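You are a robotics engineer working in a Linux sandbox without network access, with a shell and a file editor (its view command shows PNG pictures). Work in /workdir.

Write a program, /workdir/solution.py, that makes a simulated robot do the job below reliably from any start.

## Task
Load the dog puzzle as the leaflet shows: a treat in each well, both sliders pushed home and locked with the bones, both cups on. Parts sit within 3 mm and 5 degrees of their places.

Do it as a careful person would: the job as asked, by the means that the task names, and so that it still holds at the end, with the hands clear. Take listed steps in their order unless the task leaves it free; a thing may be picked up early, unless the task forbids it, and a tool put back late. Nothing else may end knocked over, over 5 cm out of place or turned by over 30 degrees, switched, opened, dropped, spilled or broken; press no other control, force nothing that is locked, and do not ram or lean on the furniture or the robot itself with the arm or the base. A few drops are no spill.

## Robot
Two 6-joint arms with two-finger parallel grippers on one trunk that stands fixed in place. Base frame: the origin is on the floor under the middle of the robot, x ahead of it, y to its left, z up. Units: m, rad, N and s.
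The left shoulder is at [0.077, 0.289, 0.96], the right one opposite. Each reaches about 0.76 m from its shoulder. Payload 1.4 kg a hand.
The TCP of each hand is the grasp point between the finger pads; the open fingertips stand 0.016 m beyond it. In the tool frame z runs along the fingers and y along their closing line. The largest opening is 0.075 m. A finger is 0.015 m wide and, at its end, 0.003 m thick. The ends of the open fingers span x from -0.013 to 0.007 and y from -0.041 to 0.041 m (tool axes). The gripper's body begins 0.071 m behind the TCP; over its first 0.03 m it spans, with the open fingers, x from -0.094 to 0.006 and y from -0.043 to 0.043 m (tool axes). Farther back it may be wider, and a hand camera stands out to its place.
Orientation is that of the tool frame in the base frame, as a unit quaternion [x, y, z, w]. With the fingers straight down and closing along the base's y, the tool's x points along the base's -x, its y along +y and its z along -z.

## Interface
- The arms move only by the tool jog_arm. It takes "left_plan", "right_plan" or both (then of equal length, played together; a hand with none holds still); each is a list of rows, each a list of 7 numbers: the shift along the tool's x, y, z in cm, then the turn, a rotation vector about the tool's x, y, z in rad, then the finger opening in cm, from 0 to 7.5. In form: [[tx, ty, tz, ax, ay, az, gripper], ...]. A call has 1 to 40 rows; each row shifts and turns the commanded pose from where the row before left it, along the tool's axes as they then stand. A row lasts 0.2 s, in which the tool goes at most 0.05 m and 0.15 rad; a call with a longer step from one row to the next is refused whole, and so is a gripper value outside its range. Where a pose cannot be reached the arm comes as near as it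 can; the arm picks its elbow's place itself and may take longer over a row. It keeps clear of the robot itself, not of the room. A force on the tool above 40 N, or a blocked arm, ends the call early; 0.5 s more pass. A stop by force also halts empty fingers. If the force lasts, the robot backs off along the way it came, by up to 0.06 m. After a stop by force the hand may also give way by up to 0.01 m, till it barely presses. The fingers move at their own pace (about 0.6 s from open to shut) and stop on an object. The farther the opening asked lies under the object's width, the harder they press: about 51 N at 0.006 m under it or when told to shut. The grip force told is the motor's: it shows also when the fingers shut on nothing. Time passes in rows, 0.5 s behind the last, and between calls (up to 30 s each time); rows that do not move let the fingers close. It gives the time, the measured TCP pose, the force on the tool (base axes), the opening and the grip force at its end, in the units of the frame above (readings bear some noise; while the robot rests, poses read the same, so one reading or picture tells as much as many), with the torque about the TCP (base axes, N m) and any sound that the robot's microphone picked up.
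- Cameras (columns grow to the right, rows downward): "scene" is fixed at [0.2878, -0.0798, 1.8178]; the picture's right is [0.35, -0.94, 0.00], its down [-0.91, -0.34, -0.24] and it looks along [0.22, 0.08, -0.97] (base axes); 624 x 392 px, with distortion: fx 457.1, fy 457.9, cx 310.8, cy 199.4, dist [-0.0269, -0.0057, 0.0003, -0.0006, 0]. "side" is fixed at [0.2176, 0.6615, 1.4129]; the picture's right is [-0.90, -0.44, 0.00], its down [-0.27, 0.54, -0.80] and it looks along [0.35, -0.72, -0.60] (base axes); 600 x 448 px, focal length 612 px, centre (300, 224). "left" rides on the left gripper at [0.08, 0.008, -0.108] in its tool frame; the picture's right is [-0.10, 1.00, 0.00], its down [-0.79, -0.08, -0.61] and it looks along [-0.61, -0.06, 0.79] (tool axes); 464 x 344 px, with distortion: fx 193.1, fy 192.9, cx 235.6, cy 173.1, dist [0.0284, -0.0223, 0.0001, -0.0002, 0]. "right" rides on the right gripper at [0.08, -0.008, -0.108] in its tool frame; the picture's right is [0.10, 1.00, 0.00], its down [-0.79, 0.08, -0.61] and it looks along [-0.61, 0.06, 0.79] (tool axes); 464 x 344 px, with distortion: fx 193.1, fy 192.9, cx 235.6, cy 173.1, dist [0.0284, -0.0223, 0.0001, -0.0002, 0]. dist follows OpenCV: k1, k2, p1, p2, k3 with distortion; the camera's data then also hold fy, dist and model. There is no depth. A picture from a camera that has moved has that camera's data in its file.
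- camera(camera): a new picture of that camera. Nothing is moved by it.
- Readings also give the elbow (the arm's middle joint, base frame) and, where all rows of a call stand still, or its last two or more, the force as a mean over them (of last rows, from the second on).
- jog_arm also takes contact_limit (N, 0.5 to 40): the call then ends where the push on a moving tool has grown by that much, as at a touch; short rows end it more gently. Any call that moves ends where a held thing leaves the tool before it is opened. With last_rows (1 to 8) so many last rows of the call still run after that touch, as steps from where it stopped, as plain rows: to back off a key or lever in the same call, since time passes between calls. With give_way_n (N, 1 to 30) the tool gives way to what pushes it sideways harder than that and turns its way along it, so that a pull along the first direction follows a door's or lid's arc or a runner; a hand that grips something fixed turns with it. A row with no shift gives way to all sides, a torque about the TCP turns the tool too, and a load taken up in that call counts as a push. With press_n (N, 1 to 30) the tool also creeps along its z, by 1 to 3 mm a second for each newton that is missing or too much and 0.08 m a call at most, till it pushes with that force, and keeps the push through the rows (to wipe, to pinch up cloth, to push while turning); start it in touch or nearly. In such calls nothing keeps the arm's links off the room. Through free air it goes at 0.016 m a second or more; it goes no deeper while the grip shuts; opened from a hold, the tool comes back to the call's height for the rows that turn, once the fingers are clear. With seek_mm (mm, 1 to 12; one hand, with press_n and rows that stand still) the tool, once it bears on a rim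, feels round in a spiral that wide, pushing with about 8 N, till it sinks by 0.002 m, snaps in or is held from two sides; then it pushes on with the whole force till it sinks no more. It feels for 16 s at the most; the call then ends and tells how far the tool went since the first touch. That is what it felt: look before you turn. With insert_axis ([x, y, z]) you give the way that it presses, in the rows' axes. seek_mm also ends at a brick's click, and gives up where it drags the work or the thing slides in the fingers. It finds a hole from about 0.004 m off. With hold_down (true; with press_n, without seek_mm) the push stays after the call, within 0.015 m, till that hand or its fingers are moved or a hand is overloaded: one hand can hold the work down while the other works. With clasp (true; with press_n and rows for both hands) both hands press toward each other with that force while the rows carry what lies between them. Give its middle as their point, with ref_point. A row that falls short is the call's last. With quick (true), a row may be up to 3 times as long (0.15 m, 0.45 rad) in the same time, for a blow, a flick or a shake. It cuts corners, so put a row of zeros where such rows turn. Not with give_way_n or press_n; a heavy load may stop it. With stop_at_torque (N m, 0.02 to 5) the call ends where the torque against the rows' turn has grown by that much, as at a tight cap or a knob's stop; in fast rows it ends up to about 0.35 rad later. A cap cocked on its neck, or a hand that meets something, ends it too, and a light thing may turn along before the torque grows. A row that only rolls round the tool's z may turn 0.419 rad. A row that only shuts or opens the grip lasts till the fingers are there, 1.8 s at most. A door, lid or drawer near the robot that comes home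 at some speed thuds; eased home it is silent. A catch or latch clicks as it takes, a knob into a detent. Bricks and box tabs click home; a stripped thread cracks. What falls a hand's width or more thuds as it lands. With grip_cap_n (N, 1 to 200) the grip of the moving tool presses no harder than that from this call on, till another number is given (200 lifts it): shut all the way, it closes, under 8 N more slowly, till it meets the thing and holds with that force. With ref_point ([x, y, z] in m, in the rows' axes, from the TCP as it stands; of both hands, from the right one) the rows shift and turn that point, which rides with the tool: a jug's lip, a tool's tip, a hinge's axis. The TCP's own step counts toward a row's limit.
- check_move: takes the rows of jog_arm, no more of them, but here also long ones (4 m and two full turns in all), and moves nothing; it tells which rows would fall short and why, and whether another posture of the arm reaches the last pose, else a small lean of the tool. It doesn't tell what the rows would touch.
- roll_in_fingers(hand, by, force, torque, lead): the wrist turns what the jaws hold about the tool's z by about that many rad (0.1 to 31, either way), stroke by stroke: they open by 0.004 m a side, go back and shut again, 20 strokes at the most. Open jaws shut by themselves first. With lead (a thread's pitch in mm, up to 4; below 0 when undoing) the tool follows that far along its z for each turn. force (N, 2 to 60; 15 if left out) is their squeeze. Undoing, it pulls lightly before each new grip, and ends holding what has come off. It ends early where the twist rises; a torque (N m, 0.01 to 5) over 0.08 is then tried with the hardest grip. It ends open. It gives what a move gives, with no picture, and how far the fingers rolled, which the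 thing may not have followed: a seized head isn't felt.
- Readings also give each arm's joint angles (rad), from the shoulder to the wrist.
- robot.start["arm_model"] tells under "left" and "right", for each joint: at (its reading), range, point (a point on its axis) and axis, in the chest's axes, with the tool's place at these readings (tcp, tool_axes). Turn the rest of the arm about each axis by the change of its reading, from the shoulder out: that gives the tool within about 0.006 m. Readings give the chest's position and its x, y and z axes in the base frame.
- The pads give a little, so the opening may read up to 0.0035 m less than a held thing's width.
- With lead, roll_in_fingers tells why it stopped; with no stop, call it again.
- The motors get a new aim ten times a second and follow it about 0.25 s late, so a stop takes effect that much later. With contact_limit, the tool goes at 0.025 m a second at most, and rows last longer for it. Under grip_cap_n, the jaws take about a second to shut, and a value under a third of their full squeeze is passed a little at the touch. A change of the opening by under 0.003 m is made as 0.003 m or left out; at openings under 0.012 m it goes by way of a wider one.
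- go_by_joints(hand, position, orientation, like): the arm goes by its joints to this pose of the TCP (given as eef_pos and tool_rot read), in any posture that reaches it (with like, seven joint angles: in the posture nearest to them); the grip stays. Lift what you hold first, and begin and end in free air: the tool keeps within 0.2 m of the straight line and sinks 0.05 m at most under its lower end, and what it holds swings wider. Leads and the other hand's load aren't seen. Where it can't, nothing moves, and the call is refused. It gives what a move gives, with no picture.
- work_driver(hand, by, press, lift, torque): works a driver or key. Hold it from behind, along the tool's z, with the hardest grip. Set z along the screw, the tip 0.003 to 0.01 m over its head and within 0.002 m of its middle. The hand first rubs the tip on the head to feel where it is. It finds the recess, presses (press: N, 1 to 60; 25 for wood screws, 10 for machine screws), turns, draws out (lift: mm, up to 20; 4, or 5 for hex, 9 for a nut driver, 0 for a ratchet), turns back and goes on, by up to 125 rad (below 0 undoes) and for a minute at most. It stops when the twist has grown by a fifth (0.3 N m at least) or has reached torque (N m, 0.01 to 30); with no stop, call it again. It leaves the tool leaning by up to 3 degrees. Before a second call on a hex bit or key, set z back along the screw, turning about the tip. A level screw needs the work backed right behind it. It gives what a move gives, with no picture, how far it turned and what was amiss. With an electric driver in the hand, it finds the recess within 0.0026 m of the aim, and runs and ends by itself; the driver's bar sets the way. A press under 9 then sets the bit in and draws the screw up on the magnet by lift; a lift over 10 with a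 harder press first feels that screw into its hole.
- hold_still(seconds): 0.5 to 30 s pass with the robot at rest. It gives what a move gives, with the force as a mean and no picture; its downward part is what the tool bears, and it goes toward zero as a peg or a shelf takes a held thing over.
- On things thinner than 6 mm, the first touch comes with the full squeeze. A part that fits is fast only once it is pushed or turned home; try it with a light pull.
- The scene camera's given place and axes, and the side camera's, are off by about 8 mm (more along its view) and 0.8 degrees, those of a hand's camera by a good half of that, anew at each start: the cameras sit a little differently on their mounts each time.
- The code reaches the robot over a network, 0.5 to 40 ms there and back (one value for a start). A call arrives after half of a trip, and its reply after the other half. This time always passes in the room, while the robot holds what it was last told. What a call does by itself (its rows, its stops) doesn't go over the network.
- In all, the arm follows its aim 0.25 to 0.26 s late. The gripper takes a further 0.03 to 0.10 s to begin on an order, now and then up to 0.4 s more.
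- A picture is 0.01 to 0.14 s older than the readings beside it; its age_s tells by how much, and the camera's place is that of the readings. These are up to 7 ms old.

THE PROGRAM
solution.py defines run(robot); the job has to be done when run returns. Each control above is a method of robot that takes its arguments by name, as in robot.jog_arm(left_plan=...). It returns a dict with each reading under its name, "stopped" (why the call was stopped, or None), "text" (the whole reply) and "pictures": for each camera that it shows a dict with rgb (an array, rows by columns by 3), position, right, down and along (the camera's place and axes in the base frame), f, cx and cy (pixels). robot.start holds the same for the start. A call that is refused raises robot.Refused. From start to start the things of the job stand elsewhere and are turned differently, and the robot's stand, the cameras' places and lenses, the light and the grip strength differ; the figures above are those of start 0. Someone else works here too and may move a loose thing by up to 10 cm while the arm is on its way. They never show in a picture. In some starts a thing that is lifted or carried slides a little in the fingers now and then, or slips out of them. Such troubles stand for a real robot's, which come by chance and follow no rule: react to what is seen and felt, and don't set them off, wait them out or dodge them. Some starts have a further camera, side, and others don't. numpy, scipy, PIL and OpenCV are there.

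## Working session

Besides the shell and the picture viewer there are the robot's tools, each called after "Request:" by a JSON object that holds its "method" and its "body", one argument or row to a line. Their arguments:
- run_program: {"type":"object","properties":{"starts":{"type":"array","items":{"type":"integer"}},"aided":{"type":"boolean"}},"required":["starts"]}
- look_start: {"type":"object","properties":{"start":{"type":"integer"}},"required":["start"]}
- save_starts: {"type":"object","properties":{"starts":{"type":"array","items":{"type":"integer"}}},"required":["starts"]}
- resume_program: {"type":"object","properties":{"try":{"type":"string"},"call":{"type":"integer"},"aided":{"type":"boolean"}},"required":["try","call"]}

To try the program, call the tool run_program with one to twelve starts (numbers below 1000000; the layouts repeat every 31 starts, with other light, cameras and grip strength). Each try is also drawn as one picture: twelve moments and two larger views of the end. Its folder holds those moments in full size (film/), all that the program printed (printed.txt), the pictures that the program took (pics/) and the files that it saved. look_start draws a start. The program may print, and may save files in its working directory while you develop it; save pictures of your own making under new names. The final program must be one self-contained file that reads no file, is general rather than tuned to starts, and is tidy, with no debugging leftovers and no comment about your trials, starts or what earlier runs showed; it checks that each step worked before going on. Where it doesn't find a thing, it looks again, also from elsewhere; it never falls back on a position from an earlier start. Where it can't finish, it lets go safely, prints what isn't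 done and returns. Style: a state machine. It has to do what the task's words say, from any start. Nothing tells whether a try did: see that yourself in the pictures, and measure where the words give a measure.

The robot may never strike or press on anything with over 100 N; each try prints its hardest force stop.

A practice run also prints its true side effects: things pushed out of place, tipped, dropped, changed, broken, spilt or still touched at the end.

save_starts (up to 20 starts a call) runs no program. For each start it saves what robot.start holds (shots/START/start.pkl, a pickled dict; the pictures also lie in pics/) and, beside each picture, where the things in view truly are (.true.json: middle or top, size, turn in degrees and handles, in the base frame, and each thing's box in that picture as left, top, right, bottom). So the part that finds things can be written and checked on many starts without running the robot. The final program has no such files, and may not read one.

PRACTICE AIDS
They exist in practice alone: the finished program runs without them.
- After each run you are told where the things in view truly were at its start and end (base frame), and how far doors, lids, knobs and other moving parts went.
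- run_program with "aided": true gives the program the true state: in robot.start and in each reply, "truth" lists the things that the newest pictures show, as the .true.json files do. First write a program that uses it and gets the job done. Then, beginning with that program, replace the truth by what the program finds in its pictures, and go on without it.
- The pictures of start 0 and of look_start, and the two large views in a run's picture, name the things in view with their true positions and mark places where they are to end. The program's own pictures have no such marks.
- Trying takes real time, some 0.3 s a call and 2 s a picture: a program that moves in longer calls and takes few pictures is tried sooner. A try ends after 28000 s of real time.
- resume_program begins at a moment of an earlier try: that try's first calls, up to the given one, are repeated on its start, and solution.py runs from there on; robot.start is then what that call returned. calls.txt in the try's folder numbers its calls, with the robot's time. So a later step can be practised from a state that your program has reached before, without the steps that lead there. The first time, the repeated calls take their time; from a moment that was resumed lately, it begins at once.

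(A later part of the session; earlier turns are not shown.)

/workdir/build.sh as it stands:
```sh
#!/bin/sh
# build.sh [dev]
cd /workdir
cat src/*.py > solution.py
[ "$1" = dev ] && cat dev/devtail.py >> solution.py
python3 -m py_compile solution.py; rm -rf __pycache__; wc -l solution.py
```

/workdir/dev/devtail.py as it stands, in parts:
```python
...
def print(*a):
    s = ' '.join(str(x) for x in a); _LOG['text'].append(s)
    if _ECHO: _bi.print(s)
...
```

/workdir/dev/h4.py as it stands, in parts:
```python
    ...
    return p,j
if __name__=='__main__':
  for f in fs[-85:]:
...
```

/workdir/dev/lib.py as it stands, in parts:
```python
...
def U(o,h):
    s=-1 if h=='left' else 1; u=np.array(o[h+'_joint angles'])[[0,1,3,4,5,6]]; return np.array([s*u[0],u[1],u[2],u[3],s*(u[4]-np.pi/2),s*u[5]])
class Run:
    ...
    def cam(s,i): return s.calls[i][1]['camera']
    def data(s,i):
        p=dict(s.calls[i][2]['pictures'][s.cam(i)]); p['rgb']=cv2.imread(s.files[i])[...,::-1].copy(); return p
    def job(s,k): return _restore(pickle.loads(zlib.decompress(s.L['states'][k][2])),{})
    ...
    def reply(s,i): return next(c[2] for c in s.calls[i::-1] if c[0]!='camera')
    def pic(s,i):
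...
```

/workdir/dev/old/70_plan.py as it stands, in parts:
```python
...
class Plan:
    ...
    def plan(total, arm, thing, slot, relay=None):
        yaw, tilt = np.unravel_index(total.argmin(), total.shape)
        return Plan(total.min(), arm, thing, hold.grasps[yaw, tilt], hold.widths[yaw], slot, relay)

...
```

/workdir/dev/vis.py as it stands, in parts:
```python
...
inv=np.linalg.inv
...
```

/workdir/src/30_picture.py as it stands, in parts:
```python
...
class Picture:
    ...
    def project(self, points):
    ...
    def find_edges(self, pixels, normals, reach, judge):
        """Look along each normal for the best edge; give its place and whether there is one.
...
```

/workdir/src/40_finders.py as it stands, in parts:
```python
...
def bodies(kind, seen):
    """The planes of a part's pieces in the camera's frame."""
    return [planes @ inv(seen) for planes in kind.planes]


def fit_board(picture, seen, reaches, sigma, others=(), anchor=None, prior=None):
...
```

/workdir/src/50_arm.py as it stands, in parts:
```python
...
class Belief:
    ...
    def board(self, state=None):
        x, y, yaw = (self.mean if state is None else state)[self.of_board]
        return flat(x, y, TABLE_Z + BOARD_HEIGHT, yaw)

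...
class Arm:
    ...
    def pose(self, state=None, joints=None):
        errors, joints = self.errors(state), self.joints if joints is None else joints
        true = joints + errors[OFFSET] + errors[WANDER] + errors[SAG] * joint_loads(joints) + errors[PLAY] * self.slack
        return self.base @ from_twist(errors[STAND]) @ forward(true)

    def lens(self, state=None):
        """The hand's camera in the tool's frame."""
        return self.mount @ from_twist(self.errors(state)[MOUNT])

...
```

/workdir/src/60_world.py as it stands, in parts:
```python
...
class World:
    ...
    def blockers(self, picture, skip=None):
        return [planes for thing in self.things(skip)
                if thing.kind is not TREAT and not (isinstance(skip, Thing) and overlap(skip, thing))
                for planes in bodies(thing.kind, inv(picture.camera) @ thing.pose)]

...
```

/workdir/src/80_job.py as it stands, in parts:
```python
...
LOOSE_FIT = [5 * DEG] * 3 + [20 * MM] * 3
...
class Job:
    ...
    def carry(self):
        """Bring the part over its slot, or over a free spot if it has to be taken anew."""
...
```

View /workdir/v/a.png

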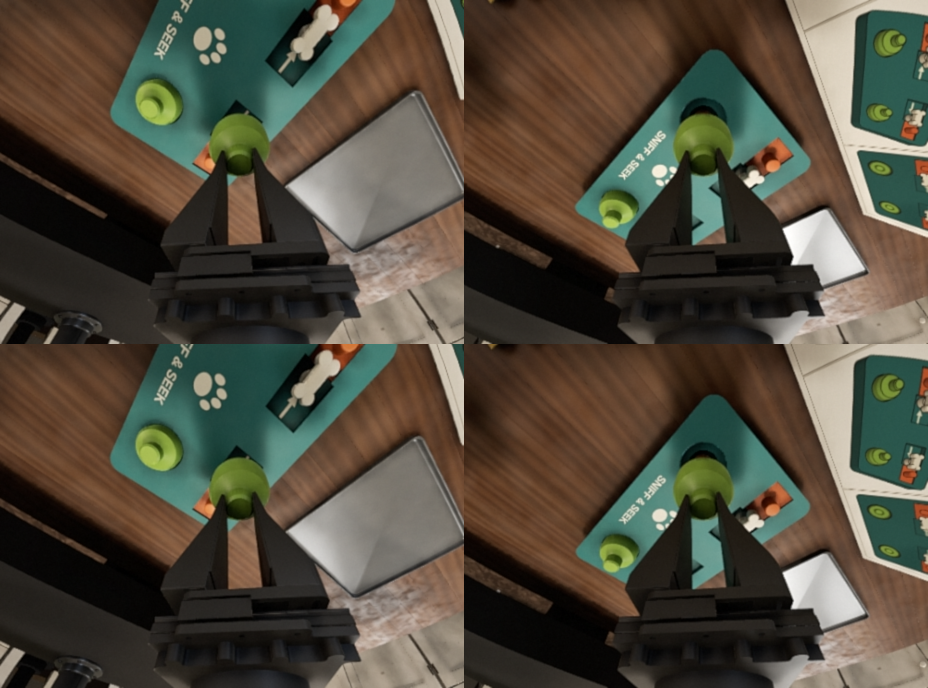

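```bash
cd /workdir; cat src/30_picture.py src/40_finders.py
```

```text
# ---------------------------------------------------------------- pictures

FAINT, LIKELY, STRONG, SURE = 0.13, 0.22, 0.42, 0.5     # merits of a fit


class Picture:
    """One picture with its lens. Poses called `seen` are given in the camera's frame."""

    def __init__(self, data):
        self.data = data
        self.rgb = cv2.GaussianBlur(np.asarray(data["rgb"], np.float32), (0, 0), 0.6)
        self.size = np.array(self.rgb.shape[1::-1])
        self.focal = np.array([data["f"], data.get("fy", data["f"])])
        self.centre = np.array([data["cx"], data["cy"]])
        self.dist = np.array(data.get("dist", np.zeros(5)), float)
        axes = np.c_[data["right"], data["down"], data["along"]]
        self.told = pose(squared(axes), data["position"])
        self.camera = self.told
        self.blockers = []          # the gripper's pieces, as planes
        self.board = None           # the board's pose, where it may hide things

    def project(self, points):
        xy = points[..., :2] / np.maximum(points[..., 2:], 0.005)
        x, y = xy[..., 0], xy[..., 1]
        k1, k2, p1, p2, k3 = self.dist
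        r2 = np.minimum(x * x + y * y, 2.6)
        radial = 1 + r2 * (k1 + r2 * (k2 + r2 * k3))
        bent = np.stack([x * radial + 2 * p1 * x * y + p2 * (r2 + 2 * x * x),
                         y * radial + 2 * p2 * x * y + p1 * (r2 + 2 * y * y)], -1)
        return bent * self.focal + self.centre

    def sample(self, pixels, image=None):
        pixels = np.asarray(pixels, np.float32)
        return cv2.remap(self.rgb if image is None else image, pixels[..., 0], pixels[..., 1],
                         cv2.INTER_CUBIC, borderMode=cv2.BORDER_REPLICATE)

    def shows(self, points, others=()):
        """Which points (camera frame) lie in the picture, behind neither the gripper nor other bodies."""
        pixels = self.project(points)
        good = (points[:, 2] > 0.03) & (pixels > 3).all(1) & (pixels < self.size - 4).all(1)
        for planes in [*self.blockers, *others]:
            good[good] = ~hides(planes, np.zeros(3), points[good], 1.0 * MM)
        if self.board is not None:
            local = inv(self.board) @ self.camera
            good[good] = ~board_hides(local[:3, 3], carry(local, points[good]))
        return good

    def from_above(self, middle, half, z, cell):
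        """The picture laid on the level plane at height z: colours, what is valid, and the places."""
        xs, ys = (np.arange(-round(h / cell), round(h / cell) + 1) * cell + m for m, h in zip(middle, half))
        places = np.stack(np.meshgrid(xs, ys, [z]), -1)[:, :, 0]
        points = carry(inv(self.camera), places)
        coarse = points[::3, ::3]
        valid = self.shows(coarse.reshape(-1, 3)).reshape(coarse.shape[:2])
        valid = cv2.erode(valid.astype(np.uint8), np.ones((2, 2))).repeat(3, 0).repeat(3, 1)
        return self.sample(self.project(points)), valid[:len(ys), :len(xs)] > 0, places

    def clarity(self, pixels, normals):
        """How plainly the picture has edges across these normals: near 1 on a real outline, near 0 on a pattern."""
        steps = np.stack([normals, -normals, normals[:, ::-1] * (1, -1), normals[:, ::-1] * (-1, 1)], 1)
        level = np.log(np.maximum(self.sample(pixels[:, None] + steps), 0) + 15)
        across, along = (((level[:, k] - level[:, k + 1]) ** 2).sum(-1) for k in (0, 2))
        return float(np.mean((across - along) / (across + along + 0.12 ** 2)))

    def find_edges(self, pixels, normals, reach, judge):
        """Look along each normal for the best edge; give its place and whether there is one.

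        judge(inner, outer, step) rates the colours on the two sides of each possible edge.
        """
        along = np.arange(-reach - 2, reach + 2.01, 0.5)
        colours = self.sample(pixels[:, None] + normals[:, None] * along[:, None])
        step = colours[:, 5:-3] - colours[:, 3:-5]
        strength, fitness = judge(colours[:, :-8], colours[:, 8:], step)
        peak = np.zeros(strength.shape, bool)
        peak[:, 1:-1] = (strength[:, 1:-1] >= strength[:, 2:]) & (strength[:, 1:-1] > strength[:, :-2])
        along = along[4:-4]
        score = np.sqrt(np.maximum(strength, 0)) * fitness * peak * np.exp(-0.7 * (along / reach) ** 2)
        rows, best = np.arange(len(pixels)), np.clip(score.argmax(1), 1, len(along) - 2)
        before, at, after = (strength[rows, best + k] for k in (-1, 0, 1))
        offset = along[best] + 0.25 * np.clip((before - after) / np.minimum(before - 2 * at + after, -1e-6), -1, 1)
        return pixels + normals * offset[:, None], (score[rows, best] > 0.5) & (at > 2.5)


@dataclass
class Fit:
    seen: np.ndarray
    agree: int = 0              # edge points that lie on the model
    share: float = 0.0          # their share of the points that should show
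    clarity: float = 0.0
    anchor: np.ndarray = None   # the frame in which the information is given
    information: np.ndarray = None

    @property
    def merit(self):
        return self.share * self.clarity if self.agree >= 14 else 0.0


def best_fit(fits):
    """The best of some fits, which are made only till one is beyond doubt."""
    best = next(fits)
    while best.merit < SURE and (fit := next(fits, None)):
        best = max(best, fit, key=lambda fit: fit.merit)
    return best


def fit_edges(picture, seen, outline, reaches, sigma, anchor=None, prior=None):
    """Move a model till its outline lies on the picture's edges.

    outline(seen) gives model points, their normals in the picture and a judge for find_edges.
    The pose stays near `prior` by `sigma` (3 turns, 3 shifts) in the frame `anchor`.
    """
    prior = seen if prior is None else prior
    anchor = prior if anchor is None else anchor
    base = inv(anchor) @ prior
    twist = to_twist(inv(anchor) @ seen @ inv(base))
    stiffness = np.diag(1 / np.square(sigma))
    for reach in reaches:
        points, all_normals, judge = outline(seen)
        if len(points) < 8:
            return Fit(seen)
        edges, found = picture.find_edges(picture.project(carry(seen, points)), all_normals, reach, judge)
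        local, edges, normals = carry(base, points[found]), edges[found], all_normals[found]
        for _ in range(4):
            arms = local @ rot(twist[:3]).T
            placed = carry(anchor, arms + twist[3:])
            pixels = picture.project(placed)
            miss = ((pixels - edges) * normals).sum(1)
            slope = np.stack([((picture.project(placed + 1e-6 * axis) - pixels) * normals).sum(1)
                              for axis in anchor[:3, :3].T], 1) / 1e-6
            jacobian = np.c_[np.cross(arms, slope), slope]
            weight = 1 / (1 + (miss / (0.4 * reach)) ** 2) ** 2 / (0.4 * reach) ** 2
            information = jacobian.T @ (jacobian * weight[:, None])
            change = -np.linalg.solve(information + stiffness, jacobian.T @ (weight * miss) + stiffness @ twist)
            twist = np.r_[rotvec(rot(change[:3]) @ rot(twist[:3])), twist[3:] + change[3:]]
        seen = anchor @ from_twist(twist) @ base
    agree = int((np.abs(miss) < 0.8).sum())
    clarity = picture.clarity(picture.project(carry(seen, points)), all_normals)
    return Fit(seen, agree, agree / len(points), clarity, anchor, information)


def outward(picture, seen, points, tangents, away):
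    """Normals in the picture of model edges, pointing to the side of `away`."""
    pixels = picture.project(carry(seen, points))
    run = picture.project(carry(seen, points + 1e-4 * tangents)) - pixels
    normals = unit(np.c_[run[:, 1], -run[:, 0]])
    side = ((picture.project(carry(seen, points + 1e-4 * away)) - pixels) * normals).sum(1)
    return normals * np.where(side < 0, -1, 1)[:, None]


def silhouette(picture, seen, pieces, others=()):
    """Model points that show on the outer outline of a body, with their normals in the picture."""
    points, normals = contour(pieces, lambda points: picture.project(carry(seen, points)), 1.5)
    free = picture.shows(carry(seen, points), others)
    return points[free], normals[free]


# ---------------------------------------------------------------- finding the board, the fingers and the parts

def bodies(kind, seen):
    """The planes of a part's pieces in the camera's frame."""
    return [planes @ inv(seen) for planes in kind.planes]


def fit_board(picture, seen, reaches, sigma, others=(), anchor=None, prior=None):
    def outline(seen):
        points, away, sort = BOARD_EDGES[:, :3], BOARD_EDGES[:, 3:6], BOARD_EDGES[:, 6]
        eye = inv(seen)[:3, 3]
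        keep = picture.shows(carry(seen, points), others) & ~board_hides(eye, points)
        points, away, sort = points[keep], away[keep], sort[keep, None]
        skyline = (sort == OUTER) & (((eye - points) * away).sum(1, keepdims=True) < 0)

        def judge(inner, outer, step):
            before, after = like_board(inner), like_board(outer)
            teal = step[..., 0] - step[..., 1:].mean(-1)
            fitness = np.where(sort == PAINT, after * (inner[..., 0] > 1.3 * outer[..., 0]),
                               before * np.where(skyline, 1 - after, after))
            return np.where(skyline, teal, -step.mean(-1)), fitness

        return points, outward(picture, seen, points, np.cross(away, UP), away), judge

    return fit_edges(picture, seen, outline, reaches, sigma, anchor, prior)


def fit_tray(picture, seen, reaches, others=()):
    """Fit the outline of the grey tray on the brown table. A wall that faces the camera mirrors the table below."""
    def judge(inner, outer, step):
        return step @ (2, -1, -1), ramp(chroma(outer)[0] - chroma(inner)[0], 0.02, 0.15)

    def outline(seen):
        points, away = TRAY_EDGES[:, :3], TRAY_EDGES[:, 3:]
        facing = ((inv(seen)[:3, 3] - points) * away).sum(1, keepdims=True) > 0
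        points = points + np.where(facing, 0.6, 1) * TRAY_RIM * UP
        keep = picture.shows(carry(seen, points), others)
        return points[keep], outward(picture, seen, points[keep], np.cross(away[keep], UP), away[keep]), judge

    return fit_edges(picture, seen, outline, reaches, [0.2 * DEG, 0.2 * DEG, 3 * DEG, 10 * MM, 10 * MM, 0.5 * MM])


def fit_fingers(picture, seen, opening):
    points, tangents, away = finger_outline(opening)

    def judge(inner, outer, step):
        a, b, light = chroma(inner)
        dark_grey = ramp(-np.hypot(a, b), -0.32, -0.17) * ramp(-light, -120, -80)
        return norm(step, axis=-1), dark_grey * ramp(norm(outer - inner, axis=-1), 8, 25)

    def outline(seen):
        return points, outward(picture, seen, points, tangents, away), judge

    return fit_edges(picture, seen, outline, (14, 10, 7, 5, 3, 2), [0.4 * DEG] * 3 + [5 * MM] * 3)


def on_outline(picture, seen, pieces, points):
    """Which of a body's points lie on its outer outline."""
    pixels = picture.project(carry(seen, points))
    within = np.zeros(len(points), bool)
    for piece in pieces:
        within |= inside_hull(ConvexHull(picture.project(carry(seen, piece))).equations, pixels, -1.2)
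    return ~within


def fit_part(picture, kind, seen, reaches, sigma, anchor=None, prior=None, others=()):
    def outline(seen):
        eye = inv(seen)[:3, 3]
        points, away = kind.rims[:, :3], kind.rims[:, 3:]
        keep = picture.shows(carry(seen, points), others) & (eye[2] > points[:, 2])
        for planes in kind.planes:
            keep &= ~hides(planes, eye, points + 0.6 * MM * (away + UP))
        keep &= ~on_outline(picture, seen, kind.pieces, points)
        points, away = points[keep], away[keep]
        outer_points, outer_normals = silhouette(picture, seen, kind.pieces, others)
        normals = np.vstack([outward(picture, seen, points, np.cross(away, UP), away), outer_normals])
        within = np.arange(len(normals))[:, None] < len(points)

        def judge(inner, outer, step):
            beyond = kind.like(outer)
            return norm(step, axis=-1), kind.like(inner) * np.where(within, 0.4 + 0.6 * beyond, 1 - 0.6 * beyond)

        return np.vstack([points, outer_points]), normals, judge

    return fit_edges(picture, seen, outline, reaches, sigma, anchor, prior)


def match_face(picture, kind, middle, half, floor, cell):
    """Rate every place round `middle` for a part. Gives the scores, the best yaws and the places."""
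    rgb, valid, places = picture.from_above(middle, half, floor + kind.face[0, 2], cell)
    level = np.log(np.maximum(rgb, 0) + 25)
    gx, gy = (cv2.Sobel(level, cv2.CV_32F, *order) / 8 for order in ((1, 0), (0, 1)))
    energy = (gx * gx + gy * gy).sum(-1) + (18 * cell) ** 2 + 0.012 ** 2
    directions = [(gx * gx - gy * gy).sum(-1) / energy * valid, 2 * (gx * gy).sum(-1) / energy * valid]
    colour = (kind.like(rgb) * valid).astype(np.float32)
    if colour.sum() * cell ** 2 < 0.5 * kind.foot ** 2:
        return 0 * colour, 0 * colour, places
    ray = places.mean((0, 1)) - picture.camera[:3, 3]
    radius = int(kind.radius / cell + 6 * MM / cell) + 1
    grid = np.stack(np.meshgrid(*[np.arange(-radius, radius + 1)] * 2), -1)
    scores = []
    yaws = np.arange(0, kind.period, 10 * DEG) if kind.period else np.zeros(1)
    for yaw in yaws:
        points, away = kind.face_seen(yaw, ray)
        offsets = grid[:, :, None] - points / cell
        near = np.prod(np.maximum(1 - np.abs(offsets), 0), -1) / len(points)
        angle = 2 * np.arctan2(away[:, 1], away[:, 0])
        edge = sum(cv2.filter2D(image, -1, (near @ wave(angle)).astype(np.float32))
                   for image, wave in zip(directions, (np.cos, np.sin)))
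        nearest = norm(offsets, axis=-1).argmin(-1)
        beyond = ((grid * cell - points[nearest]) * away[nearest]).sum(-1)
        inner, outer = (cv2.filter2D(colour, -1, (zone / max(zone.sum(), 1)).astype(np.float32))
                        for zone in (beyond < -1.5 * MM, (beyond > 2 * MM) & (beyond < 6 * MM)))
        scores.append(ramp(inner, 0.2, 0.6) * ((1 - kind.colour_weight) * edge + kind.colour_weight * (inner - outer)))
    return np.max(scores, 0), yaws[np.argmax(scores, 0)], places


def peaks(scores, yaws, places, floor, least, spacing):
    """The best matches as (score, pose), no two nearer than `spacing`."""
    scores, found = scores.copy(), []
    while scores.max() > least and len(found) < 8:
        best = np.unravel_index(scores.argmax(), scores.shape)
        found.append((float(scores[best]), flat(*places[best][:2], floor, yaws[best])))
        scores[norm(places - places[best], axis=-1) < spacing] = 0
    return found


def match_rectangle(mask, valid, places, half, cell):
    """The pose of the rectangle that a mask fills best, and how well."""
    image = ((2 * mask - 1) * valid).astype(np.float32)
    radius = int(norm(half) / cell) + 6
    grid = np.stack(np.meshgrid(*[np.arange(-radius, radius + 1) * cell] * 2), -1)

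    def rate(yaw):
        beyond = box_distance(grid @ rot([0, 0, yaw])[:2, :2], half, 15 * MM)
        inner, outer = (beyond < 0) & (beyond > -0.04), (beyond > 0) & (beyond < 0.012)
        scores = cv2.filter2D(image, -1, (0.7 * inner / inner.sum() - 0.3 * outer / outer.sum()).astype(np.float32))
        best = np.unravel_index(scores.argmax(), scores.shape)
        return float(scores[best]), yaw, tuple(places[best])

    _, yaw, _ = max(map(rate, np.arange(0, np.pi, 6 * DEG)))
    score, yaw, place = max(map(rate, yaw + np.arange(-4, 5) * DEG))
    return score, flat(*place, yaw)


def search_board(picture, middle, half, reaches, sigma, others=()):
    """Find the board anywhere in a region, whichever way round it lies."""
    rgb, valid, places = picture.from_above(middle, half, TABLE_Z + BOARD_HEIGHT, 4 * MM)
    _, rough = match_rectangle(like_board(rgb), valid, places, BOARD_HALF, 4 * MM)
    guesses = [inv(picture.camera) @ rough @ flat(0, 0, 0, turn) for turn in (0, np.pi)]
    return max((fit_board(picture, seen, reaches, sigma, others, seen) for seen in guesses),
               key=lambda fit: fit.agree)
```

```bash
cd /workdir; cat runs/035_start1038/pics/514_left.json; grep -n "BOARD_EDGES" -B3 -A25 src/20_shapes.py | sed -n 1,120p
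```

```text
{"position": [0.5895, 0.1912, 0.9992], "right": [0.7785, -0.6248, 0.06], "down": [-0.5608, -0.6494, 0.5136], "along": [-0.2819, -0.4335, -0.856], "f": 193.1, "cx": 235.6, "cy": 173.1, "fy": 192.9, "dist": [0.0284, -0.0223, 0.0001, -0.0002, 0], "model": "radial", "age_s": 0.027}192-    return mirrored(np.vstack([np.c_[rows, np.full(len(rows), sort)] for sort in sorts for rows in sorts[sort]]))
193-
194-
195:BOARD_EDGES = board_edges()
196-
197-
198-def recesses(points):
199-    """The board's recesses from the shallowest on, each as its signed distance in the plane and its floor."""
200-    x, y = np.abs(points[..., 0]) / MM, points[..., 1] / MM
201-    entry, lips = (prism_distance(np.maximum(ENTRY_X - x, x - end), np.abs(y - CHANNEL_Y) - half)
202-                   for end, half in ((LIP_X, ENTRY_HALF), (END_X, LIP_HALF)))
203-    seat, hole, well = (np.hypot(x - a, y - b) for a, b in ((SEAT_X, SEAT_Y), (HOLE_X, CHANNEL_Y), (WELL_X, CHANNEL_Y)))
204-    rows = [(seat - SEAT_RADIUS, SEAT_FLOOR), (np.minimum(entry, lips), CHANNEL_FLOOR),
205-            (seat - CUP_WELL_RADIUS, CUP_WELL_FLOOR), (np.minimum(hole - HOLE_RADIUS, well - WELL_RADIUS), WELL_FLOOR)]
206-    return [(distance * MM, floor * MM) for distance, floor in rows]
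207-
208-
209-def board_height(points, radius=0.0):
210-    """The height at which a disc would rest at each place."""
211-    height = np.where(box_distance(points, BOARD_HALF, 17 * MM) > radius, -BOARD_HEIGHT, 0.0)
212-    for distance, floor in recesses(points):
213-        height = np.where(distance < -radius, floor, height)
214-    return height
215-
216-
217-def board_distance(points):
218-    beside, z = box_distance(points, BOARD_HALF, 17 * MM), points[..., 2]
219-    nearest = np.inf
220-    for distance, floor in recesses(points)[::-1]:
```

```bash
cd /workdir; sed -n 1,195p src/20_shapes.py; grep -n "def like_board" -A12 src/*.py; grep -n "def chroma" -A10 src/*.py
```

```text
# ---------------------------------------------------------------- shapes (written in mm)

def arc(radius, z, x=0.0, y=0.0, count=32, start=0.0, end=2 * np.pi, stretch=1.0):
    """Points along a level arc, each followed by its outward direction."""
    turn = start + (np.arange(count) + 0.5) / count * (end - start)
    points = np.c_[x + radius * np.cos(turn), y + stretch * radius * np.sin(turn), np.full(count, z)]
    return np.c_[points * MM, unit(np.c_[np.cos(turn), np.sin(turn) / stretch, np.zeros(count)])]


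def line(a, b, z, count):
    """Points along a level line, each followed by the direction to the line's right."""
    share = (np.arange(count)[:, None] + 1) / (count + 1)
    points = np.c_[np.multiply(a, 1 - share) + np.multiply(b, share), np.full(count, z)]
    return np.c_[points * MM, np.tile(unit(np.array([b[1] - a[1], a[0] - b[0], 0.0])), (count, 1))]


def mirrored(rows, axes="x"):
    for axis in axes:
        signs = np.ones(rows.shape[1])
        signs[["xy".index(axis), 3 + "xy".index(axis)]] = -1
        rows = np.vstack([rows, rows * signs])
    return rows


def turned(*profile, x=0.0, y=0.0, count=32):
    """The corners of a round body with the given (radius, height) profile."""
    return np.vstack([arc(radius, z, x, y, count)[:, :3] for radius, z in profile])


def block(xs, ys, zs):
    return np.array([[x, y, z] for x in xs for y in ys for z in zs]) * MM


def planes_of(corners):
    return np.unique(ConvexHull(corners).equations.round(6), axis=0)


def chroma(rgb):
    """Red against green, yellow against blue, and the brightness."""
    light = rgb.mean(-1)
    red, green, blue = np.moveaxis(rgb, -1, 0)
    return (red - green) / (light + 20), ((red + green) / 2 - blue) / (light + 20), light


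def like_board(rgb):
    a, b, _ = chroma(rgb)
    return ramp(-a, 0.08, 0.18) * ramp(-b, -0.18, -0.05)


def like_table(rgb, valid):
    """What has the hue of the brown that fills most of a picture; glare only makes it paler."""
    a, b, _ = chroma(rgb)
    brown = valid & (a > 0.1)
    tint = (a + 1j * b) / complex(np.median(a[brown]), np.median(b[brown]))
    return (tint.real > 0.25) & (np.abs(tint.imag) < 0.25 * tint.real)


def like_metal(rgb):
    a, b, _ = chroma(rgb)
    return ramp(-np.abs(a), -0.16, -0.1) * ramp(-np.abs(b), -0.32, -0.22)


def like_cup(rgb):
    a, b, _ = chroma(rgb)
    return ramp(-a, -0.06, 0.04) * ramp(b, 0.18, 0.32)


def like_slider(rgb):
    a, b, light = chroma(rgb)
    return np.maximum(ramp(a * (light + 20), 35, 60), ramp(a, 0.45, 0.65)) * ramp(b, 0.2, 0.35)


def like_treat(rgb):
    a, b, light = chroma(rgb)
    shade = 1 - 0.7 * ramp(-light, -45, -15)
    return ramp(a, 0.04 * shade, 0.14 * shade) * ramp(b, -0.05, 0.08 * shade)


def like_bone(rgb):
    a, b, light = chroma(rgb)
    return ramp(-np.abs(a - 0.02), -0.2, -0.11) * ramp(-np.abs(b - 0.08), -0.36, -0.24) * ramp(light, 35, 70)


class Kind:
    """A kind of part. Its frame stands on its foot, z up, x along its length."""

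    def __init__(self, name, like, pieces, face, rims, period, colour_weight):
        self.name, self.like, self.pieces = name, like, pieces
        self.part = self                        # the same part upright
        self.own = np.eye(4)                    # the frame of that part in this one
        self.face = face                        # the level outline by which it is searched for
        self.rims = np.vstack([face, *rims])    # all level edges that show from above
        self.period = period                    # the turn after which it looks the same; 0: round
        self.colour_weight = colour_weight
        self.planes = [planes_of(piece) for piece in pieces]
        self.corners = np.vstack(pieces)
        self.height = self.corners[:, 2].max()
        self.radius = norm(self.corners[:, :2], axis=1).max()
        self.foot = pieces[0][:, 1].max()       # half the width of what it stands on

    def face_seen(self, yaw, ray):
        """The face's points and outward directions in the plane, for a part so turned and seen along a ray."""
        return (self.face[:, k:k + 2] @ about(2, yaw)[:2, :2].T for k in (0, 3))


class Fallen(Kind):
    """A part that has toppled towards +x, after a turn about its own axis. This frame is level all the same."""

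    def __init__(self, part, turn, tilt, handle, width, ways_up, becomes=None):
        own = pose(about(1, tilt * DEG) @ about(2, turn * DEG))
        x, _, z = carry(own, part.corners).T
        own = shift(-(x.min() + x.max()) / 2, 0, -z.min()) @ own
        super().__init__(f"fallen {part.name}", part.like, [carry(own, piece) for piece in part.pieces],
                         arc(10, np.ptp(z) / 2 / MM), [], 2 * np.pi, min(part.colour_weight, 0.5))
        self.part, self.own, self.rims, self.foot = part, own, self.rims[:0], 0.7 * self.radius
        self.handle, self.width = carry(own, np.multiply(handle, MM)), width    # where it is gripped along y
        self.ways_up = np.multiply(ways_up, DEG)    # turns back after which it comes to rest as `becomes`, best first
        self.becomes = becomes or part

    def face_seen(self, yaw, ray):
        def shadow(points):
            points = points @ about(2, yaw).T
            return (points[:, :2] - ray[:2] * (points[:, 2:] - self.face[0, 2]) / ray[2]) / MM

        points, normals = contour(self.pieces, shadow, 2.5)
        return shadow(points) * MM, normals


QUARTERS = [(1, 1), (1, -1), (-1, 1), (-1, -1)]

TREAT = Kind("treat", like_treat, [turned((9.3, 0), (11.3, 2), (11.3, 11.8))],
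             arc(11.2, 11.6, count=48), [], 0, 0.0)
SLIDER = Kind("slider", like_slider,
              [np.vstack([turned((5, 0), (5, 5.5), x=20.55 * i, y=16.75 * j, count=12) for i, j in QUARTERS]),
               turned((8.3, 5.5), (8.3, 26))],
              mirrored(np.vstack([line((25.55, 0), (25.55, 16.75), 5.5, 12), line((20.55, 21.75), (0, 21.75), 5.5, 14),
                                  arc(5, 5.5, 20.55, 16.75, 4, 0, np.pi / 2)]), "xy"),
              [arc(8.25, 26)], np.pi, 0.5)
BONE = Kind("bone", like_bone,
            [turned((8, 0), (10, 2.3), (10, 30)), block((-16, 16), (-7, 7), (30, 42))]
            + [turned((6.5, 30), (6.5, 42), x=16 * i, y=5.5 * j, count=16) for i, j in QUARTERS],
            mirrored(np.vstack([line((9.5, 7), (0, 7), 42, 6), arc(6.5, 42, 16, 5.5, 16, -0.8, 2.7)]), "xy"),
            [], np.pi, 0.15)
CUP = Kind("cup", like_cup,
           [turned((25, 0), (26.2, 1.5), (26.2, 15), (23.3, 23.7), (9.1, 31), count=48), turned((9.2, 31), (9.2, 44.9))],
           arc(23.3, 23.7, count=64), [arc(9.2, 44.9)], 0, 0.7)
KNOB_RADIUS = 8.3 * MM
KINDS = [CUP, SLIDER, BONE, TREAT]
BONE_ON_SIDE = Fallen(BONE, 90, 86, (0, 0, 36), 45, (84, 79, 75))
FALLEN = [BONE_ON_SIDE, Fallen(BONE, 0, 66, (-16.5, 0, 36), 24, (66, 61, 56)),
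          Fallen(BONE, 90, 180, (0, 0, 13), 20, (80, 70, 60), BONE_ON_SIDE),
          Fallen(CUP, 0, 124, (0, 0, 10), 52.4, (100, 92, 84)), Fallen(TREAT, 0, 90, (0, 0, 9), 22.6, (75, 65, 55)),
          Fallen(SLIDER, 0, 130, (-8, 0, 3), 43.5, (95, 85, 75)), Fallen(SLIDER, 90, 123, (0, 6, 3), 51, (95, 85, 75))]

# The board's frame lies in the middle of its top, x along its length, the channels towards +y.
BOARD_HALF = np.array([150.1, 95.3]) * MM
BOARD_HEIGHT = 34 * MM
CHANNEL_Y, CHANNEL_FLOOR = 46.0, -10.0
ENTRY_X, LIP_X, END_X = 26.2, 84.9, 138.3
ENTRY_HALF, LIP_HALF = 22.65, 17.75
HOLE_X, HOLE_RADIUS, HOLE_FLOOR = 73.5, 10.25, -25.0
WELL_X, WELL_RADIUS, WELL_FLOOR = 112.0, 16.7, -25.0
SEAT_X, SEAT_Y, SEAT_RADIUS, SEAT_FLOOR = 87.9, -48.2, 27.0, -6.2
CUP_WELL_RADIUS, CUP_WELL_FLOOR = 17.8, -14.0
TRAY_HALF = np.array([115.0, 125.0]) * MM
TRAY_FLOOR, TRAY_RIM, TRAY_WALL, TRAY_CORNER = 4 * MM, 12 * MM, 4 * MM, 13 * MM
TRAY_EDGES = mirrored(np.vstack([line((115, 0), (115, 112), 0, 28), line((102, 125), (0, 125), 0, 26),
                                 arc(13, 0, 102, 112, 3, 0, np.pi / 2)]), "xy")
OUTER, RECESS, PAINT = range(3)


def board_edges():
    """Rows of: point, direction to the darker or outer side, sort of edge."""
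    low, high = CHANNEL_Y - ENTRY_HALF, CHANNEL_Y + ENTRY_HALF
    near, far = CHANNEL_Y - LIP_HALF, CHANNEL_Y + LIP_HALF
    inward = np.array([1, 1, 1, -1, -1, -1])
    sorts = {
        OUTER: [line((133.2, 95.3), (0, 95.3), 0, 30), line((0, -95.3), (133.2, -95.3), 0, 30),
                line((150.1, -78.4), (150.1, 78.4), 0, 36), arc(16.9, 0, 133.2, 78.4, 5, 0, np.pi / 2),
                arc(16.9, 0, 133.2, -78.4, 5, -np.pi / 2, 0)],
        RECESS: [line((ENTRY_X, high), (LIP_X, high), 0, 20), line((LIP_X, low), (ENTRY_X, low), 0, 20),
                 line((LIP_X, far), (END_X, far), 0, 20), line((END_X, near), (LIP_X, near), 0, 20),
                 line((ENTRY_X, low), (ENTRY_X, high), 0, 16), line((END_X, far), (END_X, near), 0, 13),
                 arc(HOLE_RADIUS, CHANNEL_FLOOR, HOLE_X, CHANNEL_Y, 24) * inward,
                 arc(WELL_RADIUS, CHANNEL_FLOOR, WELL_X, CHANNEL_Y, 32) * inward,
                 arc(SEAT_RADIUS, 0, SEAT_X, SEAT_Y, 60) * inward,
                 arc(CUP_WELL_RADIUS, SEAT_FLOOR, SEAT_X, SEAT_Y, 36) * inward],
        PAINT: [arc(11.3, 0, 0, -42.95, 14, -np.pi / 2, np.pi / 2, stretch=0.81),
                arc(4.5, 0, 5.5, -21.95, 14, stretch=1.33), arc(4.5, 0, 14.6, -30.85, 14, stretch=1.33)]}
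    return mirrored(np.vstack([np.c_[rows, np.full(len(rows), sort)] for sort in sorts for rows in sorts[sort]]))


BOARD_EDGES = board_edges()
src/20_shapes.py:47:def like_board(rgb):
src/20_shapes.py-48-    a, b, _ = chroma(rgb)
src/20_shapes.py-49-    return ramp(-a, 0.08, 0.18) * ramp(-b, -0.18, -0.05)
src/20_shapes.py-50-
src/20_shapes.py-51-
src/20_shapes.py-52-def like_table(rgb, valid):
src/20_shapes.py-53-    """What has the hue of the brown that fills most of a picture; glare only makes it paler."""
src/20_shapes.py-54-    a, b, _ = chroma(rgb)
src/20_shapes.py-55-    brown = valid & (a > 0.1)
src/20_shapes.py-56-    tint = (a + 1j * b) / complex(np.median(a[brown]), np.median(b[brown]))
src/20_shapes.py-57-    return (tint.real > 0.25) & (np.abs(tint.imag) < 0.25 * tint.real)
src/20_shapes.py-58-
src/20_shapes.py-59-
src/20_shapes.py:40:def chroma(rgb):
src/20_shapes.py-41-    """Red against green, yellow against blue, and the brightness."""
src/20_shapes.py-42-    light = rgb.mean(-1)
src/20_shapes.py-43-    red, green, blue = np.moveaxis(rgb, -1, 0)
src/20_shapes.py-44-    return (red - green) / (light + 20), ((red + green) / 2 - blue) / (light + 20), light
src/20_shapes.py-45-
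src/20_shapes.py-46-
src/20_shapes.py-47-def like_board(rgb):
src/20_shapes.py-48-    a, b, _ = chroma(rgb)
src/20_shapes.py-49-    return ramp(-a, 0.08, 0.18) * ramp(-b, -0.18, -0.05)
src/20_shapes.py-50-
```

```bash
cd /workdir; ./build.sh dev
```

```text
2357 solution.py
```

Request:
{"method": "run_program", "body": {
  "starts": [1038,1007],
  "aided": true
}}

```text
start 1038: the program ran to its end; ended at 999 s after 523 calls; force stops 0; side effects: none; picture: runs/036_start1038/film.png
truly, at the start (base frame, m): dog puzzle board middle [0.47, 0.083, 0.757], turned -174.0 degrees; liver treat middle [0.447, -0.145, 0.75], turned -45.0 degrees; liver treat middle [0.431, -0.204, 0.75], turned -90.0 degrees; liver treat middle [0.431, -0.256, 0.75], turned -90.0 degrees; liver treat middle [0.329, -0.211, 0.746], turned 98.0 degrees; puzzle slider middle [0.505, -0.155, 0.757], turned 85.0 degrees; puzzle cup middle [0.582, -0.159, 0.766], turned 7.0 degrees; locking bone middle [0.487, -0.23, 0.765], turned -90.0 degrees; puzzle slider middle [0.499, -0.298, 0.757], turned -90.0 degrees; puzzle cup middle [0.571, -0.29, 0.766], turned -90.0 degrees; locking bone middle [0.638, -0.224, 0.761], turned -97.0 degrees; puzzle parts tray middle [0.505, -0.23, 0.746], turned -90.0 degrees
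truly, at the end (base frame, m): dog puzzle board middle [0.47, 0.083, 0.757], turned -174.0 degrees; liver treat middle [0.376, 0.122, 0.766], turned -128.0 degrees; liver treat middle [0.585, 0.049, 0.755], turned -66.0 degrees; liver treat middle [0.552, 0.14, 0.766], turned 166.0 degrees; liver treat middle [0.363, 0.026, 0.755], turned -146.0 degrees; puzzle slider middle [0.587, 0.049, 0.777], turned -174.0 degrees; puzzle cup middle [0.552, 0.139, 0.79], turned -116.0 degrees; locking bone middle [0.401, 0.03, 0.77], turned 6.0 degrees; puzzle slider middle [0.362, 0.025, 0.777], turned 6.0 degrees; puzzle cup middle [0.378, 0.123, 0.79], turned 26.0 degrees; locking bone middle [0.548, 0.045, 0.77], turned 6.0 degrees; small yellow t-shirt middle [0.562, 0.441, 0.774], its own corners (two of the hem, then the upper outer ends) [[0.562, 0.372, 0.742], [0.562, 0.429, 0.741], [0.656, 0.47, 0.741], [0.48, 0.382, 0.745]], the middle of its top edge [0.567, 0.532, 0.741], 21% lying open; puzzle parts tray middle [0.505, -0.23, 0.746], turned -90.0 degrees
The puzzle is loaded.
END truth OK t1 t2 t0 t1 s0/0 s1/0 b0/0 b1/0 c1/0 c1/0
END cpu 59s clock 999.2 calls 523 pics 142

start 1007: the program ran to its end; ended at 1081 s after 544 calls; force stops 0; side effects: none; picture: runs/036_start1007/film.png
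truly, at the start (base frame, m): dog puzzle board middle [0.47, 0.083, 0.757], turned -174.0 degrees; liver treat middle [0.447, -0.145, 0.75], turned -45.0 degrees; liver treat middle [0.431, -0.204, 0.75], turned -90.0 degrees; liver treat middle [0.431, -0.256, 0.75], turned -90.0 degrees; liver treat middle [0.329, -0.211, 0.746], turned 98.0 degrees; puzzle slider middle [0.505, -0.155, 0.757], turned 85.0 degrees; puzzle cup middle [0.582, -0.159, 0.766], turned 7.0 degrees; locking bone middle [0.487, -0.23, 0.765], turned -90.0 degrees; puzzle slider middle [0.499, -0.298, 0.757], turned -90.0 degrees; puzzle cup middle [0.571, -0.29, 0.766], turned -90.0 degrees; locking bone middle [0.638, -0.224, 0.761], turned -97.0 degrees; puzzle parts tray middle [0.505, -0.23, 0.746], turned -90.0 degrees
truly, at the end (base frame, m): dog puzzle board middle [0.47, 0.083, 0.757], turned -174.0 degrees; liver treat middle [0.364, 0.027, 0.755], turned 72.0 degrees; liver treat middle [0.377, 0.124, 0.766], turned 137.0 degrees; liver treat middle [0.587, 0.051, 0.755], turned -64.0 degrees; liver treat middle [0.554, 0.14, 0.766], turned 173.0 degrees; puzzle slider middle [0.587, 0.049, 0.777], turned -174.0 degrees; puzzle cup middle [0.33, 0.238, 0.762], turned -21.0 degrees; locking bone middle [0.401, 0.03, 0.77], turned 6.0 degrees; puzzle slider middle [0.362, 0.026, 0.777], turned 6.0 degrees; puzzle cup middle [0.378, 0.123, 0.79], turned 26.0 degrees; locking bone middle [0.548, 0.045, 0.77], turned 7.0 degrees; small yellow t-shirt middle [0.562, 0.441, 0.774], its own corners (two of the hem, then the upper outer ends) [[0.562, 0.372, 0.742], [0.562, 0.429, 0.741], [0.656, 0.47, 0.741], [0.48, 0.382, 0.745]], the middle of its top edge [0.567, 0.532, 0.741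], 21% lying open; puzzle parts tray middle [0.505, -0.23, 0.746], turned -90.0 degrees
grasp ended early: the treat is not between the fingers
Not done: left cup
END truth BAD t2 t2 t2 t2 s0/0 s1/0 b0/1 b1/0 c175/0!z0t0 c1/0
END cpu 72s clock 1081.2 calls 544 pics 163
```

```bash
cd /workdir; for s in 1007 1038; do echo == $s; grep -n "CARRY" runs/036_start$s/log.txt | tail -30 | head -3; done; grep -n "no board" runs/036_start1007/log.txt | tail -40 | tr '\n' ';'; echo; grep -n "no board" runs/036_start1038/log.txt | tr '\n' ';'
```

```text
== 1007
104:[16] call 73 t=149 CARRY
145:[25] call 97 t=193 CARRY
194:[37] call 123 t=258 CARRY
== 1038
52:[7] call 46 t=103 CARRY
91:[16] call 65 t=136 CARRY
148:[25] call 99 t=194 CARRY
386:    pic 241 no board;391:    pic 245 no board;445:    pic 283 no board;453:    pic 287 no board;493:    pic 313 no board;501:    pic 317 no board;504:    pic 319 no board;507:    pic 321 no board;512:    pic 325 no board;530:    pic 335 no board;537:    pic 339 no board;540:    pic 341 no board;545:    pic 345 no board;629:    pic 397 no board;635:    pic 400 no board;639:    pic 403 no board;644:    pic 407 no board;674:    pic 426 no board;680:    pic 429 no board;683:    pic 431 no board;688:    pic 435 no board;693:    pic 438 no board (159 0.54);707:    pic 446 no board;713:    pic 449 no board;718:    pic 453 no board;722:    pic 457 no board (149 0.40);729:    pic 463 no board (153 0.52);736:    pic 469 no board (154 0.51);743:    pic 475 no board (152 0.51);750:    pic 481 no board (160 0.51);756:    pic 486 no board (173 0.54);762:    pic 491 no board (167 0.53);768:    pic 496 no board (163 0.52);774:    pic 501 no board (164 0.52);780:    pic 506 no board (164 0.51);787:    pic 512 no board (150 0.51);793:    pic 517 no board (175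 0.54);799:    pic 522 no board (164 0.52);805:    pic 527 no board (174 0.54);811:    pic 532 no board (171 0.53);
33:    pic 36 no board;42:    pic 39 no board;45:    pic 41 no board;50:    pic 45 no board;84:    pic 60 no board;133:    pic 88 no board;136:    pic 90 no board;141:    pic 94 no board;212:    pic 137 no board;221:    pic 141 no board;226:    pic 145 no board;331:    pic 234 no board;339:    pic 237 no board;342:    pic 239 no board;346:    pic 242 no board;351:    pic 246 no board;394:    pic 274 no board;402:    pic 278 no board;405:    pic 280 no board;410:    pic 284 no board;452:    pic 312 no board;460:    pic 316 no board;463:    pic 318 no board;466:    pic 320 no board;513:    pic 352 no board;521:    pic 355 no board;526:    pic 359 no board;544:    pic 369 no board;550:    pic 373 no board;555:    pic 377 no board;613:    pic 414 no board;619:    pic 417 no board;624:    pic 421 no board;653:    pic 439 no board;659:    pic 442 no board;662:    pic 444 no board;667:    pic 448 no board;685:    pic 458 no board;691:    pic 461 no board;696:    pic 465 no board;720:    pic 483 no board (85 0.43);750:    pic 504 no board (82 0.40);780:    pic 518 no board (225 0.54);
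```

```bash
cd /workdir; cat runs/*/log.txt | grep "no board (" | sed 's/.*(\([0-9]*\) \([0-9.]*\))/\1 \2/' | awk '{a=int($1/30)*30; b=int($2*10)/10; c[a" "b]++} END {for(k in c) print k, c[k]}' | sort -n | column -c 160; cat runs/02[4-9]*/log.txt runs/03*/log.txt 2>/dev/null | grep -E "pic [0-9]+ board" | awk '{b=int($5*20)/20; c[b]++} END {for(k in c) print k, c[k]}' | sort -n | column -c 160
```

```text
bash: column: command not found
bash: column: command not found
```

```bash
cd /workdir; sed -n 686,745p runs/036_start1007/log.txt | cut -c1-170;  cat runs/*/log.txt | grep "no board (" | sed 's/.*(\([0-9]*\) \([0-9.]*\))/\1 \2/' | awk '{a=int($1/60)*60; b=int($2*10)/10; c[a" "b]++} END {for(k in c) print k, c[k]}' | sort -n | tr '\n' ';'; echo; cat runs/02[4-9]*/log.txt runs/03*/log.txt 2>/dev/null | grep -E "pic [0-9]+ board" | awk '{b=int($5*20)/20; c[b]++} END {for(k in c) print k, c[k]}' | sort -n | tr '\n' ';'
```

```text
[125] call 434 t=840 LIFT
    move r to [ 566.7 -155.8  879.1] err [-0.2 -0.  -3.1] 0.35deg F [-0.5, -0.2, -0.3] op 20.9
    pic 435 no board
    held 127 m0.55 n1 [-0.1  0.7  0.  -0.6 -0.2  0. ]
[126] call 436 t=843 CARRY
    move r to [ 566.5 -155.8  879.4] err [1.2 0.4 0.7] 0.17deg F [-2.3, -0.2, -0.9] op 20.9
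    move r to [ 314.8 -102.8  875.8] err [ 2.  -0.3  1.6] 0.51deg F [4.2, 1.7, 0.2] op 20.9
    pic 438 no board (159 0.54)
    held 151 m0.69 n1 [-0.1 -0.2  0.1  0.1 -0.1  0.1]
    to [ 320. -100.  740.]
[127] call 439 t=850 SET_DOWN
    move r to [ 314.8 -102.7  797.3] err [-0.5 -1.  -0. ] 0.29deg F [-0.4, 0.0, 0.5] op 20.9
    move r to [ 314.8 -102.7  786.3] err [1.3 0.3 3.6] 0.29deg F [-0.2, 0.1, 3.4] op 20.9
[128] call 441 t=855 RELEASE
    grip 29.9 -> 29.8 F 0.0
    move r to [ 314.5 -103.3  846.5] err [ 1.2 -0.5  0. ] 0.03deg F [-0.7, -0.3, -0.8] op 29.8
[129] call 443 t=858 CHOOSE
    plan 2.3 left cup [ 319.4 -100.9  740. ] tilt -7 yaw 30 w 18 
[130] call 443 t=858 APPROACH
    move r to [ 276.1 -430.1  955.5] err [ 2.9 -0.5  1.2] 0.46deg F [0.1, 0.6, -0.1] op 29.8
    move l to [ 318.2 -101.5  853.5] err [1.5 0.1 0.6] 0.27deg F [-1.2, 1.4, 0.0] op 74.9
    pic 446 no board
    track cup [ 319.4 -100.9] ok 145 m0.76 n1 [0.5 0.6 0. ] tilt 0.0
    plan 1.6 left cup [ 319.9 -100.2  740. ] tilt -7 yaw 30 w 18 
[131] call 447 t=872 GRASP
    grip 34.4 -> 34.9 F 0.1
    move l to [ 318.7 -100.9  790.4] err [0.4 0.4 1.2] 0.09deg F [1.4, -0.8, 1.3] op 34.9
    pic 449 no board
    confirm cup [ 319.9 -100.2] ok 144 m0.74 n1 [1.5 0.3 0.7] tilt 0.0
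    grip 0.0 -> 20.7 F 34.5
[132] call 452 t=880 LIFT
    move l to [ 317.7 -101.   879.4] err [1.3 0.3 1.8] 0.15deg F [-1.2, 0.9, -1.8] op 20.7
    pic 453 no board
    held 149 m0.69 n1 [ 0.1  0.3  0.   1.1  0.  -0. ]
[133] call 454 t=882 CARRY
    move l to [542.5 146.6 876.2] err [ 0.5  0.1 -1.8] 0.19deg F [-2.0, 0.7, -1.4] op 20.7
    pic 457 no board (149 0.40)
    held 137 m0.66 n1 [-0.   0.6 -0.  -0.4  0.1  0.6]
    move l to [543.  146.6 880.1] err [ 2.2 -0.   2.6] 0.05deg F [1.7, -1.4, 0.4] op 20.7
    move l to [422.4  43.3 908.1] err [ 0.1  2.1 -2.6] 0.36deg F [-0.9, 2.3, -1.3] op 20.7
    pic 460 board 267 0.83 jump 0.26deg 0.9mm
[134] call 461 t=900 CARRY
    move l to [542.7 146.9 876.8] err [-0.3 -1.5 -0.4] 0.38deg F [-7.9, 3.8, -1.9] op 20.7
    pic 463 no board (153 0.52)
    held 135 m0.64 n1 [ 0.  -0.   0.   0.   0.   0.1]
    move l to [543.1 146.9 880.1] err [ 0.5 -0.9  2.3] 0.15deg F [-6.0, 2.5, -1.9] op 20.7
    move l to [422.4  43.3 908.1] err [ 0.7  0.5 -1.3] 0.30deg F [-1.0, 2.9, 0.3] op 20.7
    pic 466 board 265 0.81 jump 0.09deg 0.4mm
[135] call 467 t=913 CARRY
    move l to [542.6 146.9 876.9] err [ 1.1  0.2 -0.2] 0.20deg F [-2.1, 1.4, -0.1] op 20.7
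    pic 469 no board (154 0.51)
    held 137 m0.66 n1 [-0.   0.  -0.   0.1  0.1 -0.1]
    move l to [543.6 147.2 879.8] err [ 0.9 -0.5  2.2] 0.06deg F [-2.2, 1.5, -1.4] op 20.7
    move l to [422.4  43.3 908.1] err [ 0.5  2.6 -2.2] 0.50deg F [-4.5, 5.5, -2.4] op 20.7
    pic 472 board 268 0.83 jump 0.30deg 1.1mm
[136] call 473 t=925 CARRY
    move l to [542.6 146.8 876.7] err [ 0.8  0.5 -0.8] 0.32deg F [-2.7, 1.3, -0.5] op 20.7
    pic 475 no board (152 0.51)
    held 138 m0.66 n1 [-0.   0.   0.  -0.1  0.   0.1]
    move l to [543.4 147.3 880. ] err [ 2.4 -1.   2.3] 0.22deg F [-1.3, 0.5, -0.8] op 20.7
0 0 1;0 0.1 2;0 0.7 1;60 0.1 4;60 0.2 2;60 0.3 5;60 0.4 15;60 0.5 22;60 0.6 5;60 0.7 2;60 0.8 1;120 0.1 1;120 0.2 2;120 0.3 4;120 0.4 14;120 0.5 27;180 0.2 2;180 0.3 6;180 0.4 2;180 0.5 12;240 0.5 2;360 0.4 1;360 0.5 1;
0.55 33;0.6 80;0.65 202;0.7 560;0.75 780;0.8 570;0.85 531;0.9 471;0.95 312;1 2;
```

```bash
cd /workdir; cat > dev/i1.py <<'E'
from lib import *
def setup(R,i):
    k=max(k for k,x in enumerate(R.L['states']) if x[0]<=i); j=R.job(k); p=R.pic(i); p.board=None
    a=j.arms[R.cam(i)=='right']; a.joints=U(R.reply(i),R.cam(i)); p.camera=a.pose()@a.lens()
    others=j.world.blockers(p)
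    if j.held is not None: others+=bodies(j.plan.thing.kind, inv(a.lens())@j.held)
    return j,p,others,inv(p.camera)@j.belief.board()
def paint(p,seen,others,scale=2):
    box={}
    global fit_edges
    fe=fit_edges
    def grab(picture,seen,outline,*a,**k): box['o']=outline; return fe(picture,seen,outline,*a,**k)
    fit_edges=grab; f=fit_board(p,seen,(6,4,3,2,2),LOOSE_FIT,others); fit_edges=fe
    pts,nor,judge=box['o'](f.seen); px=p.project(carry(f.seen,pts)); e,found=p.find_edges(px,nor,2,judge); ok=found&(np.abs(((px-e)*nor).sum(1))<.8)
    im=cv2.resize((255*(np.asarray(p.data['rgb'])/255)**.6).astype(np.uint8),None,fx=scale,fy=scale,interpolation=cv2.INTER_CUBIC)
    for u,o,fd in zip(px,ok,found): cv2.circle(im,tuple(((u+.5)*scale*16-8).astype(int)),18,(0,0,255) if o else (255,255,0) if fd else (255,0,0),-1,cv2.LINE_AA,4)
    return f,im
if __name__=='__main__':
    R=Run('036_start1007'); ims=[]
    for i in (457,491):
        j,p,o,s=setup(R,i); f,im=paint(p,s,o,3); print(f.agree,f.share,f.clarity); ims.append(im[100:850,280:1100])
    cv2.imwrite('/workdir/v/a.png',np.hstack(ims)[...,::-1])
E
cd dev; python3 i1.py
```

```text
Traceback (most recent call last):
  File "/workdir/dev/i1.py", line 21, in <module>
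    j,p,o,s=setup(R,i); f,im=paint(p,s,o,3); print(f.agree,f.share,f.clarity); ims.append(im[100:850,280:1100])
                             ~~~~~^^^^^^^^^
  File "/workdir/dev/i1.py", line 14, in paint
    pts,nor,judge=box['o'](f.seen); px=p.project(carry(f.seen,pts)); e,found=p.find_edges(px,nor,2,judge); ok=found&(np.abs(((px-e)*nor).sum(1))<.8)
                  ~~~^^^^^
KeyError: 'o'
```

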